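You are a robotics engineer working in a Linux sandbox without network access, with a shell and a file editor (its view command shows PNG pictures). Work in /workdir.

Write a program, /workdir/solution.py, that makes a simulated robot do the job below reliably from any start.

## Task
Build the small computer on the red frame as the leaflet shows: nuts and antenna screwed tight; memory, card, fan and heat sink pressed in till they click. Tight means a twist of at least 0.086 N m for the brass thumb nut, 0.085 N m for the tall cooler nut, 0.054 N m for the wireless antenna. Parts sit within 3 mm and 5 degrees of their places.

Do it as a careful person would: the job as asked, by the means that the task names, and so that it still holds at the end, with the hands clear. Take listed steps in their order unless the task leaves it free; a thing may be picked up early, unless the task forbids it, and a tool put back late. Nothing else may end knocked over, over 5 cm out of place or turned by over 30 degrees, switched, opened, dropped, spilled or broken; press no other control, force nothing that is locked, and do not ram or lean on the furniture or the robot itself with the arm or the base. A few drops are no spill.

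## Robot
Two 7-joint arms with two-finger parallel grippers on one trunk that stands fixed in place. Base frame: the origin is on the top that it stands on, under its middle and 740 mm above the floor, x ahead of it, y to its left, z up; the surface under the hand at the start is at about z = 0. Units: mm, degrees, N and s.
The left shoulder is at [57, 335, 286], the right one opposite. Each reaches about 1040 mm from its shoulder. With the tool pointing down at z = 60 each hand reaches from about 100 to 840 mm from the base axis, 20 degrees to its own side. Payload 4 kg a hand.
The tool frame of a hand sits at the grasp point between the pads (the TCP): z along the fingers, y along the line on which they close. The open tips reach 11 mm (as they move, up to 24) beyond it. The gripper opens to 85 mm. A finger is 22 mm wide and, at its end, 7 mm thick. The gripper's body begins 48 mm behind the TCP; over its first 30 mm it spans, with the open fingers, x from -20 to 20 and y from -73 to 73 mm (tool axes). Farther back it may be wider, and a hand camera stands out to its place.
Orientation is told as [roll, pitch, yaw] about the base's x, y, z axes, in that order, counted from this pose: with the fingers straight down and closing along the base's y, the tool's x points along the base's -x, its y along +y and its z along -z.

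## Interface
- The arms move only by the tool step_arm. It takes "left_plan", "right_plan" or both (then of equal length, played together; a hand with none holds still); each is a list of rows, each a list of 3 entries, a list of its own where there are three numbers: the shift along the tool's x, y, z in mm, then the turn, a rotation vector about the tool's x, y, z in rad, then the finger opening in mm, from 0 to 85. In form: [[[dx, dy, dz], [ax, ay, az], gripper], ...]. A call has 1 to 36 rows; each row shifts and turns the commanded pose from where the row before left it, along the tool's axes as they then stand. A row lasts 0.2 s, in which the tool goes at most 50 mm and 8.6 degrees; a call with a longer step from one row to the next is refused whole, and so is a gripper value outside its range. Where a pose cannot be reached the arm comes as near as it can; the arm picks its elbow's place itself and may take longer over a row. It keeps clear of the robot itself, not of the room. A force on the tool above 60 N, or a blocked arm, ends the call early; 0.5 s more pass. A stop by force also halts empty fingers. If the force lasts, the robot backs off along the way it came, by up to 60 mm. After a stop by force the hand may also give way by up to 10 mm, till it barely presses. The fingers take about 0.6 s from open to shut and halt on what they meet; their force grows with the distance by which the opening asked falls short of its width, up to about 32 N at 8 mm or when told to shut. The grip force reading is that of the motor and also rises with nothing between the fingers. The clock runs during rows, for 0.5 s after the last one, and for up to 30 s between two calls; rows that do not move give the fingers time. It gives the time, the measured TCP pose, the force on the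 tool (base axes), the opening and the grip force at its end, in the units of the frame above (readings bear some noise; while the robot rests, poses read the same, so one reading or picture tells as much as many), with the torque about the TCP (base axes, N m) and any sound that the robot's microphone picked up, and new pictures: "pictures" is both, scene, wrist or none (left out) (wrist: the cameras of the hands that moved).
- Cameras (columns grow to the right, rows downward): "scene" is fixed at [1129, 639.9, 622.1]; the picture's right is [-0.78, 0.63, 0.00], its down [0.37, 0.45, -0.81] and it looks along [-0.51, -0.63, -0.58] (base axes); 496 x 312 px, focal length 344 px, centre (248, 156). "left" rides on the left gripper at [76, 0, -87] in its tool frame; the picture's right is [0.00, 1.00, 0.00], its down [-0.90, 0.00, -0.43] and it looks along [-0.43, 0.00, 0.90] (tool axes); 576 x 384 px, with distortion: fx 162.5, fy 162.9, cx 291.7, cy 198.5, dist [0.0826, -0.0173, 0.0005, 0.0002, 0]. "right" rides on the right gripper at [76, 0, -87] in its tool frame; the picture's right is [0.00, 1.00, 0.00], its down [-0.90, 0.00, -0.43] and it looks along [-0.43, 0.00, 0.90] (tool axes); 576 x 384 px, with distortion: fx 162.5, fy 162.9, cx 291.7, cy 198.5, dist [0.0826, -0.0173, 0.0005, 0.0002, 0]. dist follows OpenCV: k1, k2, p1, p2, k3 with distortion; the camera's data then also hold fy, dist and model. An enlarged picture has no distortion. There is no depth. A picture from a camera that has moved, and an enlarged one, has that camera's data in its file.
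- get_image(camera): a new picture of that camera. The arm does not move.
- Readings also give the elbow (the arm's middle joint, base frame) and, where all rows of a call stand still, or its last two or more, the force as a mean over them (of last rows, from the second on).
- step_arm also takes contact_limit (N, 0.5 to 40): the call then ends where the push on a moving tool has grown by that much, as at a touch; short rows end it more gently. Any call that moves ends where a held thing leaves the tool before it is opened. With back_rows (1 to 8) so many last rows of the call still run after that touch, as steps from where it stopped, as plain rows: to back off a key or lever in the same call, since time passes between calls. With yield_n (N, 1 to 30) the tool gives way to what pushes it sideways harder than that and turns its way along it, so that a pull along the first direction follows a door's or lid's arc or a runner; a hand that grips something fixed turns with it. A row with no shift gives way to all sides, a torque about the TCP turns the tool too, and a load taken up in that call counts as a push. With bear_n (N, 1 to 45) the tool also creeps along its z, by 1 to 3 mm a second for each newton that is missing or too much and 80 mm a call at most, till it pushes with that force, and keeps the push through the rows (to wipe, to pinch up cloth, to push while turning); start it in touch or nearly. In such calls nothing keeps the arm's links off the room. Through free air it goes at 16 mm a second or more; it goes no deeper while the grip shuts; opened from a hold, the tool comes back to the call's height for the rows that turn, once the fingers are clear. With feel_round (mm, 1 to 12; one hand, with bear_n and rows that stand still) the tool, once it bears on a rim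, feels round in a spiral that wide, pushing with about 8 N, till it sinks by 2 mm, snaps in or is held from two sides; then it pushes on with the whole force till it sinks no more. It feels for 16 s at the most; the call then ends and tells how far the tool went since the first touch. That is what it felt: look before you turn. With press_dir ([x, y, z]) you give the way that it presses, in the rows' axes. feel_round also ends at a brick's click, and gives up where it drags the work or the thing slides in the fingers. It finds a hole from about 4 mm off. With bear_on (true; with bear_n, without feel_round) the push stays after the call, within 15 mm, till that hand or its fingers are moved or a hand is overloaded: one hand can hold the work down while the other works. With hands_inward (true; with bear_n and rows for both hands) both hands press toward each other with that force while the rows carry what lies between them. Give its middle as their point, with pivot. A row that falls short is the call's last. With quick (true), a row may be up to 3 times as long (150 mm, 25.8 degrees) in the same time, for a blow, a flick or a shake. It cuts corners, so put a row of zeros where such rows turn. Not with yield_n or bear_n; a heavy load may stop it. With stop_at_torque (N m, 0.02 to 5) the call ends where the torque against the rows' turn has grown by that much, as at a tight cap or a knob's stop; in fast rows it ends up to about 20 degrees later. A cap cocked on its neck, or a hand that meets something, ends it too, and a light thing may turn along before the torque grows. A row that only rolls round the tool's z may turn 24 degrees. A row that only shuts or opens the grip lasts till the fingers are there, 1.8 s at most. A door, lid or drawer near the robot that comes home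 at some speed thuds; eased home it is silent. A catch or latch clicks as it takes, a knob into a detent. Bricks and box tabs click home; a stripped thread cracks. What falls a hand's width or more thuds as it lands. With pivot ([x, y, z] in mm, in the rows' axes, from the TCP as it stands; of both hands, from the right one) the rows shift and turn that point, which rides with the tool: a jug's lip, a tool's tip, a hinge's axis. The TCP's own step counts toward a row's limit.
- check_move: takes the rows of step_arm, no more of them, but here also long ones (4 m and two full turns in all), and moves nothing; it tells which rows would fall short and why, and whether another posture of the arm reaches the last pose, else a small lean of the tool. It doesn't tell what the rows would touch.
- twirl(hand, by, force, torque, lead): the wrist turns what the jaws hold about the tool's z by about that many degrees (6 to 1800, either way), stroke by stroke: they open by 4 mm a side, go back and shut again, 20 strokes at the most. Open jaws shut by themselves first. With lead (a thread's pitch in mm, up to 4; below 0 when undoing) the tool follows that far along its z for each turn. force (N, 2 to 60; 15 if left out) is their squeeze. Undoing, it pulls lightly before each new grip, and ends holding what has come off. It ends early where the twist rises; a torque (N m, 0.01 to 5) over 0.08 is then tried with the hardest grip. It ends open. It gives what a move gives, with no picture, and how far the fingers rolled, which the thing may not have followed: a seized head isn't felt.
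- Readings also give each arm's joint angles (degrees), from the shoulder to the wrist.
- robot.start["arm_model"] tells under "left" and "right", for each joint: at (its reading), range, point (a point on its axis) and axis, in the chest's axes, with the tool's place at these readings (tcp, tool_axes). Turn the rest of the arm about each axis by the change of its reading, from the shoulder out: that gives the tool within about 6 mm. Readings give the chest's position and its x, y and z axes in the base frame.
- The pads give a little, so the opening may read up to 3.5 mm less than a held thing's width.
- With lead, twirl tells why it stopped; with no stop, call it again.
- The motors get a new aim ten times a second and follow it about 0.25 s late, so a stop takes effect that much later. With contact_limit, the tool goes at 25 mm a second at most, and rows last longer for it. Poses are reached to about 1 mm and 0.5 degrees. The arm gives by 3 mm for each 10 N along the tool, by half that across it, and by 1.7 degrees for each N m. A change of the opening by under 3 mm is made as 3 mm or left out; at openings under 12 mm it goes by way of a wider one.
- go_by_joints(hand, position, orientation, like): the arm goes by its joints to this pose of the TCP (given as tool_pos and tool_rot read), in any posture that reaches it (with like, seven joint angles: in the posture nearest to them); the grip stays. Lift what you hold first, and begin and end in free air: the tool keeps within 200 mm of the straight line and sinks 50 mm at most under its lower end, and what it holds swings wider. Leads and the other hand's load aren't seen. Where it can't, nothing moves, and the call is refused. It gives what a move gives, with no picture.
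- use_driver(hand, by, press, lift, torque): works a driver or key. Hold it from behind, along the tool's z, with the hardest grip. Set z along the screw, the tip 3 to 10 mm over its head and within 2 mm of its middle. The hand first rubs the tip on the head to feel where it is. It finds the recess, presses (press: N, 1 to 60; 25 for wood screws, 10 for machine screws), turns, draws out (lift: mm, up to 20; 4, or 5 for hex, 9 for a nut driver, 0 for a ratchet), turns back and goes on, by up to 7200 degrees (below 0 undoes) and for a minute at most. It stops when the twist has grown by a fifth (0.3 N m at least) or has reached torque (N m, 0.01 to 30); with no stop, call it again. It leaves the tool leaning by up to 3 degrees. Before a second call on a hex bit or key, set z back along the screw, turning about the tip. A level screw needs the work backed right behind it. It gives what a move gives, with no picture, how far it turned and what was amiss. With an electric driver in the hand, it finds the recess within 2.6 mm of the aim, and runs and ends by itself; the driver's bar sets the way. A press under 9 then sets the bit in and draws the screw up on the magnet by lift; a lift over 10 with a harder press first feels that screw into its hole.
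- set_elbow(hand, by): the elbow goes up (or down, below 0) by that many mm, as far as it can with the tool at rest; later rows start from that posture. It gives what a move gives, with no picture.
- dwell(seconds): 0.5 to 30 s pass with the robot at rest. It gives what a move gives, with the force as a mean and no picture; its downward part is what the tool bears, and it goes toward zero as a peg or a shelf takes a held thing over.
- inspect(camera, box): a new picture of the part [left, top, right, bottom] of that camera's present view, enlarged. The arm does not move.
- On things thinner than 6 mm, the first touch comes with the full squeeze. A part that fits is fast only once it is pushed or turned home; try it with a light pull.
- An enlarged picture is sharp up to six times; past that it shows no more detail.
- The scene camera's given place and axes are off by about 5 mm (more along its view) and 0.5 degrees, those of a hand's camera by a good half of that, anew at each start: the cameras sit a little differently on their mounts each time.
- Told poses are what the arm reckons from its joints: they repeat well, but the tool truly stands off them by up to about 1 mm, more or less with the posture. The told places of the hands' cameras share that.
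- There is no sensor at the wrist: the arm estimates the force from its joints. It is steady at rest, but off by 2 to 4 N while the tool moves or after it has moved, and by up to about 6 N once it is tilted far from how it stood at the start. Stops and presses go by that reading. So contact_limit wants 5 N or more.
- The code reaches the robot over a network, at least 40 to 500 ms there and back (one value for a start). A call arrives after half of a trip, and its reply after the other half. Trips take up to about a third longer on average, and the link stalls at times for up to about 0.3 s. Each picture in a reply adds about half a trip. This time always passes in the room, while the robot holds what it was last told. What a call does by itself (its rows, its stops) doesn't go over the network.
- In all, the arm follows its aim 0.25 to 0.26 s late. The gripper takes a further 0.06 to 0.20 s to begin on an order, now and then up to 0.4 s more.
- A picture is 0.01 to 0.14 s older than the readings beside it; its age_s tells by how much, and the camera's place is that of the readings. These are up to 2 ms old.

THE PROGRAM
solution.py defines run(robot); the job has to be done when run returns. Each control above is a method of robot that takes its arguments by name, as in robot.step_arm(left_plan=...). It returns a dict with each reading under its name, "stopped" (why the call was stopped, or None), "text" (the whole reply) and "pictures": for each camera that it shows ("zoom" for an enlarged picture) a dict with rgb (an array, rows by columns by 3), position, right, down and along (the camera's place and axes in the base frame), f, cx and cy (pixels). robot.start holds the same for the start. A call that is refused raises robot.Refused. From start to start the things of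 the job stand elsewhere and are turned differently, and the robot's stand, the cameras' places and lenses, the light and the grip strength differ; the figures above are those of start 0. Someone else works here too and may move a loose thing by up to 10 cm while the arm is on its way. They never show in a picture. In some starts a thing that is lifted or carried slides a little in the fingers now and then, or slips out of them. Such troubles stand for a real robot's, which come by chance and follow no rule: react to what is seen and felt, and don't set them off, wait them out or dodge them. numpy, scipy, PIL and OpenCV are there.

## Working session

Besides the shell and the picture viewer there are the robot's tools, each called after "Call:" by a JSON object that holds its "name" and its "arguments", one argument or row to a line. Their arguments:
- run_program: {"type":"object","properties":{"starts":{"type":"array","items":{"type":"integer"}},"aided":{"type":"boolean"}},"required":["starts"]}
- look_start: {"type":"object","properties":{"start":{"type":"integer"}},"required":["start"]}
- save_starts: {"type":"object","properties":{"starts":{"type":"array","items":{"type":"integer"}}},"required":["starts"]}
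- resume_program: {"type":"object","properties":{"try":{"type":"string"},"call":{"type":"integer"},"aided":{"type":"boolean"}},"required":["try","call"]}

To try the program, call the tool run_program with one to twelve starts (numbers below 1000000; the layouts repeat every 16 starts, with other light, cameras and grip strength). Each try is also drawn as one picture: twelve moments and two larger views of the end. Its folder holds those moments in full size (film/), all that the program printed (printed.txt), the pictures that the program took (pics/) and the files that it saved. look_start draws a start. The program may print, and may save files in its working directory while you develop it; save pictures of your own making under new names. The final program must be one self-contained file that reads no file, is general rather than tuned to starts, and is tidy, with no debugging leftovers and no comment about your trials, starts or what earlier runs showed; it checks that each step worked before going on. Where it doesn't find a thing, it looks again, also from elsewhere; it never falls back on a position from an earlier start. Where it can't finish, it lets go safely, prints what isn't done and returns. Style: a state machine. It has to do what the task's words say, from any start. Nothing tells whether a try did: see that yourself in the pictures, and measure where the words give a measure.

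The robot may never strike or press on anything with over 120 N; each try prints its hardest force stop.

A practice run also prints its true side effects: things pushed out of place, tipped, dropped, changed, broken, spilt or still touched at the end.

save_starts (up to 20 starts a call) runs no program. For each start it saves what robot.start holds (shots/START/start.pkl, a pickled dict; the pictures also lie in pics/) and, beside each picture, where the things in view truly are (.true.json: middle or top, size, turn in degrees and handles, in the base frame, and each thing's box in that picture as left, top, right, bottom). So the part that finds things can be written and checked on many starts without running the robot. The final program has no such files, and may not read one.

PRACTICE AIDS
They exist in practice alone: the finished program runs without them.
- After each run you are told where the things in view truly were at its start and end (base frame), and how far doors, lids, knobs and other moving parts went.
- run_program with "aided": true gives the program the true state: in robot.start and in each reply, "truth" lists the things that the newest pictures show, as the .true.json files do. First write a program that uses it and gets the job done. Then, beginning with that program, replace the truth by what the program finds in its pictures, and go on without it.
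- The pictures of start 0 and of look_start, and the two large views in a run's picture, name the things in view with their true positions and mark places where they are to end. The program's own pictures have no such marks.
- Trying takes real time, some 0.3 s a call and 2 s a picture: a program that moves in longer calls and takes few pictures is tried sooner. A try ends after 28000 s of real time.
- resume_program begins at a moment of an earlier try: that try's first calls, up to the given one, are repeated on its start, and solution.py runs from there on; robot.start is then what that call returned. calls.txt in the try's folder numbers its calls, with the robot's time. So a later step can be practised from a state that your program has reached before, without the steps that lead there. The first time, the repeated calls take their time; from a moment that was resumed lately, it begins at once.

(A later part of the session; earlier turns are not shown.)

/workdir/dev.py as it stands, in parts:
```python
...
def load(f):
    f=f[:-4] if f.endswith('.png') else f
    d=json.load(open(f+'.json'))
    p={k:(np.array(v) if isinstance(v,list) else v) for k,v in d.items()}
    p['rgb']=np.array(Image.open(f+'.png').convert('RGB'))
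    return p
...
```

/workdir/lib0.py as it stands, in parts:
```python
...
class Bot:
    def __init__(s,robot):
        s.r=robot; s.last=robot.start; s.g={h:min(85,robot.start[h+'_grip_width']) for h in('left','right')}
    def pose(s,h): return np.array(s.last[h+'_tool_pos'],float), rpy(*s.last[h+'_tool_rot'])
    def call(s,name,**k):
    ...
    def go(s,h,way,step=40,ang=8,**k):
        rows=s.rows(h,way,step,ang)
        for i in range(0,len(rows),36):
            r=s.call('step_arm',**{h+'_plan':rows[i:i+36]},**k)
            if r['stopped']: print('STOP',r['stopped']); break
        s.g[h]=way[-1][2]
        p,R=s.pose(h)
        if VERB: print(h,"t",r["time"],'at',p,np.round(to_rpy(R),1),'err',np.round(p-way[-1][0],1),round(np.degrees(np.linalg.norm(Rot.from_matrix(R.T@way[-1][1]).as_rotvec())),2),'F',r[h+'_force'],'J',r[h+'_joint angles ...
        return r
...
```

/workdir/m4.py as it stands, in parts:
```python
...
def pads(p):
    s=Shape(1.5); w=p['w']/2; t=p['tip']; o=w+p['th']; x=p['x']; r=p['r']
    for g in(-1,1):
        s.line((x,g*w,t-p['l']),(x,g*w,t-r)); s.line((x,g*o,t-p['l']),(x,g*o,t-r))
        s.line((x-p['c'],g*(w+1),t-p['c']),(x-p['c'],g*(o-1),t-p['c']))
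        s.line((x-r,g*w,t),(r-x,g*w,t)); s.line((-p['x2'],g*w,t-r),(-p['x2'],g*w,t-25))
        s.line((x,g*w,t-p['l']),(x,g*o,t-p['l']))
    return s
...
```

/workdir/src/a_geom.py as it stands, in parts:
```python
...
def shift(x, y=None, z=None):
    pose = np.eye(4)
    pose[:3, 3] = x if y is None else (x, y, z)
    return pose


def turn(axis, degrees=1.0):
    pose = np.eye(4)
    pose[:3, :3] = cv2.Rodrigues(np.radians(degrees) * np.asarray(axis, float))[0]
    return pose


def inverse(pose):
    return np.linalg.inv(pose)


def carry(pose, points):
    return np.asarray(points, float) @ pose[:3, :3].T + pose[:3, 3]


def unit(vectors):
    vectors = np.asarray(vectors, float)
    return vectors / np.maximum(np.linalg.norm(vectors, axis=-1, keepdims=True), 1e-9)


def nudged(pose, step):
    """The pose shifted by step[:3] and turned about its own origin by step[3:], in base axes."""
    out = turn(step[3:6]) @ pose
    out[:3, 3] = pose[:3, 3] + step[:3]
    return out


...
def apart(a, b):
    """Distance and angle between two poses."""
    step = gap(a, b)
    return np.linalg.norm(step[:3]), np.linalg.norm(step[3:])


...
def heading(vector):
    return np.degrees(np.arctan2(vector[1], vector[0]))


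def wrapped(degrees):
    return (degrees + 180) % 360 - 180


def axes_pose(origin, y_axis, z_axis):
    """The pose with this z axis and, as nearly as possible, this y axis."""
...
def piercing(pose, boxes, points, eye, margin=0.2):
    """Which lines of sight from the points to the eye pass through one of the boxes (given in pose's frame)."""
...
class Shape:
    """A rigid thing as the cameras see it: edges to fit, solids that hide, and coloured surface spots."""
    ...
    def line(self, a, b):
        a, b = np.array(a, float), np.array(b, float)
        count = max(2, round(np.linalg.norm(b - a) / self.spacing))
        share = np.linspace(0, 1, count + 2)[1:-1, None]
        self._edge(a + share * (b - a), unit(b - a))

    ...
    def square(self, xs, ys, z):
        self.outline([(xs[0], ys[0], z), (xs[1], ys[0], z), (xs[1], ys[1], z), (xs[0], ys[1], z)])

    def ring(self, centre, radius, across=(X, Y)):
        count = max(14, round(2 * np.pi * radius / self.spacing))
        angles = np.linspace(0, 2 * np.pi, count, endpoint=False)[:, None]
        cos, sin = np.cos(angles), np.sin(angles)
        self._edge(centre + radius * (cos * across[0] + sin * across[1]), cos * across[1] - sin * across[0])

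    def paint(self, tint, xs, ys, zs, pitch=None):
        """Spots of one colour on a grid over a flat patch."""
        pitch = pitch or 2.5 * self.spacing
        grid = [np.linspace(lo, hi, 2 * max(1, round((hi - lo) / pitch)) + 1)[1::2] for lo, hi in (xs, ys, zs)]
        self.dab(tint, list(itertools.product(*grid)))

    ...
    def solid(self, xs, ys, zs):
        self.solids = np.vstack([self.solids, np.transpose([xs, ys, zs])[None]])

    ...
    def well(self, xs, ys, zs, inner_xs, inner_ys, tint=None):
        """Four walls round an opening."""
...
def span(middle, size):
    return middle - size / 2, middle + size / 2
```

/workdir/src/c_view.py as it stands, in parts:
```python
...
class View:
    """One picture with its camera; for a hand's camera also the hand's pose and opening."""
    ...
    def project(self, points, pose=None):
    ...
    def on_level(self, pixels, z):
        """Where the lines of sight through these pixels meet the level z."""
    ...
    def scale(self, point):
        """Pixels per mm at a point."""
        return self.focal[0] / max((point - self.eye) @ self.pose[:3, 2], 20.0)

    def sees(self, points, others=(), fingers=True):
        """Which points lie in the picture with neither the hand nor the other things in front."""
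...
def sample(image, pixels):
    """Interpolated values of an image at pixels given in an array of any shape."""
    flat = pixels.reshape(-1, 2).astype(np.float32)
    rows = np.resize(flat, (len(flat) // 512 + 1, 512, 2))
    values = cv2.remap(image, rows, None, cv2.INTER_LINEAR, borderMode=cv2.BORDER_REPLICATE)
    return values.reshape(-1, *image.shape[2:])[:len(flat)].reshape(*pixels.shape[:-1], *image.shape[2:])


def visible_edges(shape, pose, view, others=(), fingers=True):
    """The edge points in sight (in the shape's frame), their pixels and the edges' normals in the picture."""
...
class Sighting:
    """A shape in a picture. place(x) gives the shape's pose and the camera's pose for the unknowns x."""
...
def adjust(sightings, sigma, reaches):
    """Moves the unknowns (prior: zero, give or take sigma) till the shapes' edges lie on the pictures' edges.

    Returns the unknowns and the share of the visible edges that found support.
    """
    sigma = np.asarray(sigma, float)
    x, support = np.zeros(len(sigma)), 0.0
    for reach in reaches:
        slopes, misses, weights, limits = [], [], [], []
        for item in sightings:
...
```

View /workdir/v/a.png

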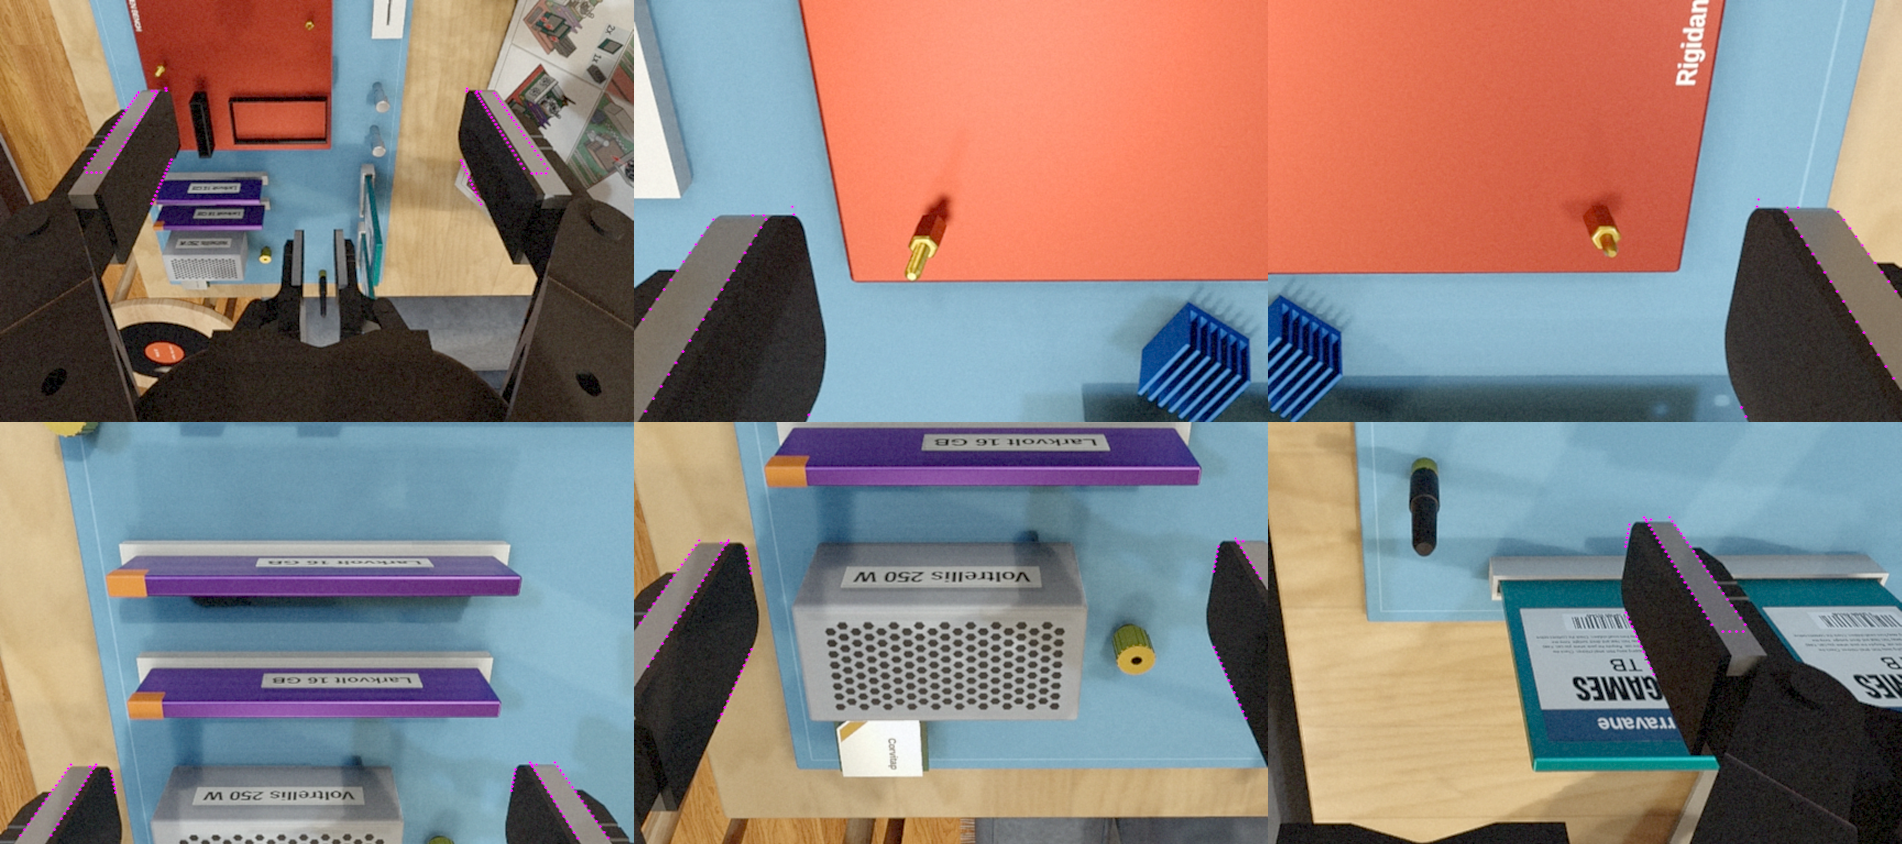

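```bash
cd /workdir
cat > src/b_shapes.py <<'EOF'


# --------------------------------------------------------------------------
# The things. Each shape has its origin at the middle of its foot, and the axes that it has in the finished computer.
# --------------------------------------------------------------------------

MAT_TOP = 6.0
PLATE_TOP = 14.0
BOARD_SEAT = 24.0
POSTS = ((-75, -75), (75, 75), (75, -75), (-77, 27))


def frame_shape():
    """The red frame; its origin is on the table, under the middle of the motherboard's place."""
    shape = Shape(3.0)
    shape.solid((-99, 99), (-94, 194), (MAT_TOP, PLATE_TOP))
    shape.square((-99.1, 99.1), (-94, 193.8), PLATE_TOP)
    shape.paint('red', (-99, 99), (-94, 194), (PLATE_TOP, PLATE_TOP), 12)
    for xs, ys in (((-108, -104), (-94, 194)), ((104, 108), (-94, 194)), ((-99, 99), (-103, -99)), ((-99, 99), (199, 203))):
        shape.paint('mat', xs, ys, (MAT_TOP, MAT_TOP), 8)
    shape.well(span(-40.1, 106.6), span(147.7, 61), (PLATE_TOP, 21.7), span(-40.1, 101), span(147.7, 55.2), 'black')
    for x in (41.9, 81.8):
        shape.well(span(x, 13.9), span(147.6, 76.6), (PLATE_TOP, 35.5), span(x, 8.4), span(147.6, 71.4), 'black')
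    shape.spacing = 1.0
    for index, (x, y) in enumerate(POSTS):
        shape.rod(x, y, (PLATE_TOP, BOARD_SEAT - 0.3), 3.25, rims=(1,))
        shape.rod(x, y, (BOARD_SEAT, 34.0 if index < 2 else 27.5), 2.0 if index < 2 else 1.8, rims=(1,))
    return shape


def board_shape():
    shape, top = Shape(2.0), 1.6
    shape.solid((-85, 85), (-85, 85), (0, top))
    shape.square((-85.1, 85.1), (-85.1, 85.1), top)
    for xs, ys in (((-84, -52), (-60, 38)), ((2, 84), (-24, 38)), ((-70, 52), (52, 64)), ((52, 84), (-68, -56))):
        shape.paint('green', xs, ys, (top, top), 8)
    for y in (45.9, 69.9):
        shape.well(span(-12.9, 139.1), span(y, 9.0), (top, 8.3), span(-12.9, 130.5), span(y, 2.2), 'white')
    shape.well(span(62, 9), span(-10, 93), (top, 9.0), span(62, 4.2), span(-10, 87.8), 'black')
    shape.solid(span(36.2, 26), span(-40, 26), (top, 2.5))
    shape.square(span(36.2, 12.3), span(-40, 12.3), 2.6)
    shape.box(span(-2.5, 74), span(-74, 21.2), (top, 31.4))
    shape.solid(span(-25, 46.8), span(-5, 46.8), (top, 4.7))
    shape.square(span(-25, 46.8), span(-5, 46.8), top)
    shape.square(span(-25, 38.3), span(-5, 38.3), 4.8)
    for side in (-1, 1):
        shape.solid(span(-25, 46.8), span(-5 + 22 * side, 2.8), (top, 7.3))
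        shape.line((-48.4, -5 + 23.4 * side, 7.3), (-1.6, -5 + 23.4 * side, 7.3))
    shape.spacing = 1.2
    for x, y in POSTS:
        shape.ring(np.array([x, y, top]), 5.2)
        shape.ring(np.array([x, y, top]), 2.5)
    for x in (-65, 15):
        shape.rod(x, -5, (top, 9.2), 3.1, rims=(1,))
        shape.rod(x, -5, (9.2, 23.4), 2.0, rims=(1,))
    for index in range(7):
        shape.rod(-55.7 + 9.93 * index, -50, (top, 8.7), 2.45, rims=(1,))
    shape.rod(-30.3, -74.6, (31.4, 36.5), 2.95)
    return shape


def pads_shape(opening):
    """The outlines of the finger pads, in the tool's frame."""
    shape, tip = Shape(1.5), tip_reach(opening)
    for side in (-1, 1):
        inner, grey, outer = (side * (opening / 2 + depth) for depth in (0, 1.3, 6.5))
        shape.line((11, grey, tip - 30), (11, grey, tip - 6))
        shape.line((11, outer, tip - 30), (11, outer, tip - 6))
        shape.line((9.7, grey, tip - 1.3), (9.7, outer, tip - 1.3))
        shape.line((6, inner, tip), (-6, inner, tip))
        shape.line((-11, inner, tip - 6), (-11, inner, tip - 25))
    return shape


def tip_reach(opening):
    """How far the finger tips stand beyond the TCP."""
    return np.sqrt(57.15 ** 2 - (opening / 2 - 4.9) ** 2) - 32.6


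def hand_solids(opening):
    """Boxes round the fingers, their links and the gripper's body, in the tool's frame."""
    tip, half = tip_reach(opening), opening / 2
    boxes = [[(-21, -50, -100), (21, 50, -48)], [(-40, -40, -150), (40, 40, -62)]]
    for xs, ys, zs in (((-11, 11), (half, half + 7), (tip - 38, tip)),
                       ((-8, 8), (half + 6, half + 11), (tip - 14, tip - 5)),
                       ((-8, 8), (half + 6, half + 14), (tip - 38, tip - 14)),
                       ((-14, 14), (half + 3, half + 24), (tip - 55, tip - 33)),
                       ((-20, 20), (max(half - 20, 3), max(half + 28, 55)), (-70, tip - 48))):
        for low, high in (ys, (-ys[1], -ys[0])):
            boxes.append([(xs[0], low, zs[0]), (xs[1], high, zs[1])])
    return np.array(boxes, float)


FRAME, BOARD = frame_shape(), board_shape()
EOF
cat > src/d_tint.py <<'EOF'


def ramp(values, low, high):
    return np.clip((values - low) / (high - low), 0, 1)


def tint_map(rgb, name):
    hue, saturation, value = cv2.split(cv2.cvtColor(rgb / 255, cv2.COLOR_RGB2HSV))

    def near(middle, width):
        return 1 - ramp(np.abs(wrapped(hue - middle)), width, width + 8)

    if name == 'red':
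        return near(4, 10) * ramp(saturation, 0.5, 0.62) * ramp(value, 0.1, 0.2)
    if name == 'mat':
        return near(200, 14) * ramp(saturation, 0.15, 0.3) * ramp(value, 0.1, 0.2)
    if name == 'black':
        return 1 - ramp(value, 0.18, 0.3)
    raise KeyError(name)


def edge_strength(view, pixels, normals, width):
    """How clear an edge lies across each normal, in a picture blurred by that many pixels."""
    key = round(2 * width) / 2
    if key not in view._tints:
        view._tints[key] = cv2.GaussianBlur(view.smooth, (0, 0), max(key, 0.5))
    offset = (0.5 + key) * normals
    a, b = sample(view._tints[key], pixels + offset), sample(view._tints[key], pixels - offset)
    return np.tanh(np.linalg.norm(a - b, axis=-1) / (14 + 0.1 * (a + b).mean(-1)))


def likeness(shape, pose, views, offsets, blur, others=(), most=160):
    """How well the colours and the edges of the shape show at this pose, shifted by each offset."""
    colour, edge, counts = np.zeros(len(offsets)), np.zeros(len(offsets)), np.zeros(2)
    tints = np.array(shape.tints)
    for view in views:
        spots = carry(pose, shape.spots)
        keep = np.flatnonzero(view.sees(spots, others))
        keep = keep[::1 + len(keep) // (2 * most)]
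        keep = keep[~piercing(pose, shape.solids, spots[keep], view.eye)]
        for tint in set(tints[keep]):
            chosen = spots[keep[tints[keep] == tint]]
            colour += sample(view.tint(tint), view.project(chosen + offsets[:, None])).sum(1)
        points, _, normals = visible_edges(shape, pose, view, others)
        stride = 1 + len(points) // most
        if len(points):
            pixels = view.project(carry(pose, points[::stride]) + offsets[:, None])
            edge += edge_strength(view, pixels, normals[::stride], blur * view.scale(pose[:3, 3])).sum(1)
        counts += len(keep), len(points[::stride])
    return colour / max(counts[0], 10), edge / max(counts[1], 20)


def search(shape, poses, views, radius, pitch, heights=(0,), others=()):
    """The best of these poses, each shifted about on a grid, and its score."""
    steps = pitch * np.arange(-round(radius / pitch), round(radius / pitch) + 1)
    offsets = np.array(list(itertools.product(steps, steps, heights)), float)
    best = (-1.0, None)
    for pose in poses:
        score = np.mean(likeness(shape, pose, views, offsets, pitch / 3, others), 0)
        if score.max() > best[0]:
            best = (score.max(), shift(offsets[score.argmax()]) @ pose)
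    return best[1], best[0]
EOF
cat > src/e_arm.py <<'EOF'


# --------------------------------------------------------------------------
# The arms.
# --------------------------------------------------------------------------

class Trouble(Exception):
    """A step didn't work out."""


class Arm:
    """One arm with its gripper and its camera."""

    WRIST = 309.5      # from the TCP back to the wrist's middle
    REACH = 728.0      # from the shoulder to the wrist, with the elbow still a little bent

    def __init__(self, robot, name):
        self.robot, self.name = robot, name
        self.side = 1 if name == 'left' else -1
        start = robot.start
        self.shoulder = np.add(start['chest position'], start['arm_model'][name]['point'][1])
        self.note(start)
        self.aim, self.samples = self.pose, 1
        self.asked = 85.0
        self.lens = View(start['pictures'][name])
        self.told_mount = inverse(self.pose) @ self.lens.told
        self.mount_error = np.eye(4)

    # -- readings

    def note(self, reply):
        position, angles = reply[self.name + '_tool_pos'], reply[self.name + '_tool_rot']
        self.pose = shift(position)
        self.pose[:3, :3] = Rotation.from_euler('xyz', angles, degrees=True).as_matrix() @ DOWNWARD[:3, :3]
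        self.opening = reply[self.name + '_grip_width']
        self.force = np.array(reply[self.name + '_force'])
        self.torque = np.array(reply[self.name + '_ft_torque'])
        self.joints = np.array(reply[self.name + '_joint angles'])
        self.said = reply['text']

    def resync(self):
        self.aim, self.samples = self.pose, 1

    # -- reach

    def wrist(self, pose):
        return pose[:3, 3] - self.WRIST * pose[:3, 2]

    def stretch(self, pose):
        return np.linalg.norm(self.wrist(pose) - self.shoulder)

    def swivel(self, pose):
        """How far the hand is rolled from where its camera faces the shoulder; the last joint allows 0 to 360."""
        outward = self.wrist(pose) - self.shoulder
        upright = axes_pose((0, 0, 0), np.cross(Z, outward), pose[:3, 2])
        return (-self.side * heading(upright[:3, :3].T @ pose[:3, 0])) % 360

    def can_reach(self, pose, limit=REACH):
        return self.stretch(pose) <= limit and 14 <= self.swivel(pose) <= 335

    def drawn_in(self, pose, limit=REACH - 4):
        """The pose, moved level toward the shoulder as far as is needed to reach it."""
        outward = self.wrist(pose) - self.shoulder
        excess = np.linalg.norm(outward[:2]) - np.sqrt(max(limit ** 2 - outward[2] ** 2, 1.0))
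        return shift(-max(excess, 0) * unit(outward * (1, 1, 0))) @ pose

    def facing(self, position, swivel):
        """The pose with the fingers straight down and the hand rolled to this swivel."""
        return shift(position) @ turn(Z, heading(np.subtract(position, self.shoulder)) + self.side * swivel) @ DOWNWARD

    # -- moves

    def rows(self, poses, step, spin=8.0):
        rows, here = [], self.aim
        for goal in poses:
            distance, angle = apart(here, goal)
            count = max(1, int(np.ceil(max(distance / step, angle / spin))))
            stride = gap(here, goal) / count
            for _ in range(count):
                axes = here[:3, :3].T
                rows.append([(axes @ stride[:3]).tolist(), np.radians(axes @ stride[3:]).tolist(), self.asked])
                here = nudged(here, stride)
        return rows

    def play(self, rows, **options):
        """Runs rows; returns why they were cut short, or None."""
        for first in range(0, len(rows), 36):
            reply = self.robot.step_arm(**{self.name + '_plan': rows[first:first + 36]}, **options)
            self.note(reply)
            if reply['stopped']:
                return reply['stopped']
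        return None

    def rest_rows(self, count):
        return [[[0, 0, 0], [0, 0, 0], self.asked]] * count

    def move(self, *poses, step=40.0, rest=0, opening=None, **options):
        """Goes through the poses in straight lines; returns why it was cut short, or None."""
        if opening is not None:
            self.asked = float(np.clip(opening, 0, 85))
        stopped = self.play(self.rows(poses, step) + self.rest_rows(rest), **options)
        distance, angle = apart(self.pose, poses[-1])
        if stopped or distance > 4 or angle > 2:
            self.resync()
        else:
            # The rows count from the commanded pose, which the readings show only to within the joints' play.
            self.samples = min(self.samples + 1, 3)
            self.aim = nudged(poses[-1], gap(poses[-1], self.pose) / self.samples)
        return stopped

    def go(self, *poses, **options):
        """A move through free air, which has to arrive."""
        stopped = self.move(*poses, **options)
        if not stopped and apart(self.pose, poses[-1])[0] > 3:
            stopped = self.move(poses[-1], step=15)
        distance, angle = apart(self.pose, poses[-1])
        if stopped or distance > 6 or angle > 3:
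            raise Trouble(f'the {self.name} arm did not arrive ({stopped or "out of reach"})')

    def sweep(self, start, end):
        """Poses from start to end, along which the hand rolls the way that its last joint allows."""
        now = self.swivel(start)
        now -= 360 * round((now - (180 - self.joints[6])) / 360)
        roll = self.swivel(end) - now
        poses = []
        for share in np.linspace(0, 1, 2 + int(max(abs(roll) / 30, apart(start, end)[0] / 120)))[1:-1]:
            position = start[:3, 3] + share * (end[:3, 3] - start[:3, 3])
            axis = unit(start[:3, 2] + share * (end[:3, 2] - start[:3, 2]))
            upright = axes_pose(position, np.cross(Z, position - self.WRIST * axis - self.shoulder), axis)
            poses.append(self.drawn_in(upright @ turn(Z, -self.side * (now + share * roll))))
        return poses + [end]

    # -- pictures

    def view_of(self, picture):
        view = View(picture, self.mount_error, opening=self.opening)
        view.tool = view.told @ inverse(self.told_mount)
        return view

    def camera(self, pose):
        return pose @ self.told_mount @ self.mount_error

    def look(self, box):
        return self.view_of(self.robot.inspect(camera=self.name, box=[round(v) for v in box])['pictures']['zoom'])

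    def look_at(self, points, margin=10.0):
        """An enlarged picture that takes in these points."""
        camera = self.camera(self.pose)
        pixels = self.lens.project(np.atleast_2d(points), camera)
        size = np.array([self.lens.width, self.lens.height])
        spare = margin * self.lens.focal[0] / np.linalg.norm(np.mean(np.atleast_2d(points), 0) - camera[:3, 3])
        low, high = np.clip(pixels.min(0) - spare, 0, size), np.clip(pixels.max(0) + spare, 0, size)
        half = size * np.clip(((high - low) / size).max(), 1 / 6, 0.8) / 2
        middle = np.clip((low + high) / 2, half, size - half)
        return self.look([*(middle - half), *(middle + half)])
EOF
cat > src/f_setup.py <<'EOF'


# --------------------------------------------------------------------------
# Finding the frame, and where the hands' cameras truly sit.
# --------------------------------------------------------------------------

def blobs(view, tint, level, smallest):
    """Middles (on that level) and areas in mm2 of the patches of one colour, the largest first."""
    count, _, stats, middles = cv2.connectedComponentsWithStats((view.tint(tint) > 0.5).astype(np.uint8))
    points = view.on_level(middles[1:], level)
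    found = [(point, pixels / view.scale(point) ** 2) for point, pixels in zip(points, stats[1:, cv2.CC_STAT_AREA])]
    return sorted((item for item in found if item[1] >= smallest), key=lambda item: -item[1])


def spot_frame(views):
    """The frame's rough pose from wide pictures, or None."""
    best, best_score = None, 0.45
    for view in views:
        for point, _ in blobs(view, 'red', PLATE_TOP, 12000)[:2]:
            poses = [shift(*point[:2], 0) @ turn(Z, yaw) @ shift(*-FRAME.middle[:2], 0) for yaw in range(0, 360, 10)]
            pose, score = search(FRAME, poses, views, 60, 12)
            if score > best_score:
                best, best_score = pose, score
    return best


def calibrate(arm, frame, views, pad_views):
    """Fits the camera's mounting to the frame, seen from several sides, and to the finger pads."""
    whole = [frame @ shift(FRAME.middle) @ turn(Z, yaw) @ shift(-FRAME.middle)
             for yaw in (-8, -4, 0, 4, 8, 172, 176, 180, 184, 188)]
    frame = search(FRAME, whole, views[:1], 20, 4, heights=range(-20, 21, 5))[0]
    frame = fit(FRAME, frame, views[:1], (9, 9, 9, 0.5, 0.5, 3), reaches=(6, 5, 4, 3, 2, 1.5))[0]
    closer = frame[2, 3] / -views[0].told[2, 2]
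    frame = shift(closer * views[0].told[:3, 2]) @ frame
    frame = shift(*frame[:2, 3], 0) @ turn(Z, heading(frame[:3, 0]))
    error, support = shift(0, 0, closer), 0.0
    for with_pads, height, reaches in ((False, 0.1, (7, 6, 5, 4, 3, 2, 1.5, 1)), (True, 1.0, (1.5, 1.2, 1, 0.7, 0.5, 0.4))):
        sightings = [Sighting(FRAME, view, lambda x, view=view: (nudged(frame, x[6:]), view.told @ nudged(error, x)))
                     for view in views]
        sightings += [Sighting(pads_shape(view.opening), view, lambda x, view=view: (view.tool, view.told @ nudged(error, x)),
                               fingers=False) for view in pad_views if with_pads]
        x, support = adjust(sightings, (3, 3, 3, 0.4, 0.4, 0.4, 5, 5, height, 0.1, 0.1, 1), reaches)
        error, frame = nudged(error, x), nudged(frame, x[6:])
    return error, frame, support
EOF
cat > build.sh <<'EOF'
#!/bin/sh
cd /workdir; cat src/*.py $1 > solution.py; python3 -m py_compile solution.py
EOF
chmod +x build.sh
cat > t_collect.py <<'EOF'


def run(robot):
    import pickle
    arms={n:Arm(robot,n) for n in('left','right')}
    pics=robot.start['pictures']
    views=[View(pics['scene'])]+[a.view_of(pics[n]) for n,a in arms.items()]
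    frame=spot_frame(views); out={'truth':{}, 'frame':frame}
    mid=carry(frame,FRAME.middle)
    def keep(v): v.smooth=None; v._tints={}; return dict(v.__dict__)
    for n,a in arms.items():
        out[n]=o={'cal':[],'sv':[]}
        way=unit((mid-a.shoulder)*(1,1,0)); dist=np.linalg.norm((mid-a.shoulder)[:2]); across=np.cross(Z,way)*a.side
        base=mid-way*max(dist-640,0)
        ms=[]
        for sw,z,off,back in ((90,210,30,0),(180,170,0,40),(270,140,-10,10),(40,150,-50,50)):
            g=a.drawn_in(a.facing([*(base+across*off-way*back)[:2],z],sw),715)
            a.go(*a.sweep(a.aim,g),rest=3)
            v=a.look_at(carry(frame,FRAME.corners)); ms.append(gap(np.eye(4),inverse(a.pose)@v.told)); o['cal'].append(keep(v))
        o['ms']=ms
        o['pads']=keep(a.look_at(carry(a.pose,pads_shape(a.opening).points),5))
        for y in (70,240,410):
            p=carry(frame,[-50,50+a.side*y,230]); 
            g=a.drawn_in(shift(p)@turn(Z,90*a.side)@DOWNWARD@shift(-55,0,0),715)
            a.go(*a.sweep(a.aim,g))
            r=robot.inspect(camera=n,box=[125,0,455,220])
            for t in r.get('truth',[]) if isinstance(r.get('truth'),list) else r.get('truth',{}).get('things',[]): out['truth'][(t['name'],tuple(t['centre']))]=t
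            o['sv'].append(keep(a.view_of(r['pictures']['zoom'])))
        o['told_mount']=a.told_mount
    pickle.dump(out,open('C.pkl','wb'))
EOF
./build.sh t_collect.py; cat > t1.py <<'EOF'
from solution import *
import pickle,time
np.set_printoptions(precision=1,suppress=True)
class R: pass
for i in range(16):
    r=R(); r.start=pickle.load(open(f'shots/{i}/start.pkl','rb'))
    arms={n:Arm(r,n) for n in('left','right')}; pics=r.start['pictures']; t=time.time()
    f=spot_frame([View(pics['scene'])]+[a.view_of(pics[n]) for n,a in arms.items()])
    print(i,None if f is None else gap(np.eye(4),f)[[0,1,5]],[(round(a.swivel(a.pose)),180-a.joints[6]) for a in arms.values()],round(time.time()-t,1))
EOF
python3 t1.py
```

```text
0 [682.3 -60.7   0. ] [(9, np.float64(28.0)), (30, np.float64(37.900000000000006))] 7.2
1 [627.6 -11.9   0. ] [(6, np.float64(30.30000000000001)), (40, np.float64(42.69999999999999))] 7.7
2 [ 640.1 -109.3    0. ] [(19, np.float64(36.900000000000006)), (26, np.float64(37.80000000000001))] 7.4
3 [678.3 -63.1   0. ] [(9, np.float64(28.900000000000006)), (40, np.float64(42.400000000000006))] 6.5
4 [586.1 -66.7   0. ] [(8, np.float64(56.2)), (30, np.float64(41.30000000000001))] 8.0
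5 [684.8 -67.1   0. ] [(6, np.float64(55.2)), (29, np.float64(38.400000000000006))] 8.7
6 [ 632.  -111.5    0. ] [(21, np.float64(26.19999999999999)), (16, np.float64(39.69999999999999))] 8.4
7 [585.7 -63.1   0. ] [(360, np.float64(28.599999999999994)), (28, np.float64(40.5))] 13.2
8 [684.1 -60.    0. ] [(6, np.float64(39.5)), (26, np.float64(38.69999999999999))] 13.1
9 [ 635.5 -113.1    0. ] [(10, np.float64(33.69999999999999)), (24, np.float64(36.19999999999999))] 9.6
10 [ 584.  -123.9    0. ] [(20, np.float64(26.099999999999994)), (24, np.float64(39.5))] 12.8
11 [687.  -65.2   0. ] [(5, np.float64(28.80000000000001)), (29, np.float64(41.400000000000006))] 11.8
12 [536.1 -13.2   0. ] [(353, np.float64(329.0)), (41, np.float64(44.5))] 9.7
13 [691.8 -57.7   0. ] [(11, np.float64(33.900000000000006)), (31, np.float64(41.599999999999994))] 12.4
14 [683.1 -60.5   0. ] [(5, np.float64(32.400000000000006)), (26, np.float64(38.599999999999994))] 11.1
15 [581.6 -62.9   0. ] [(8, np.float64(43.099999999999994)), (34, np.float64(37.69999999999999))] 11.7
```

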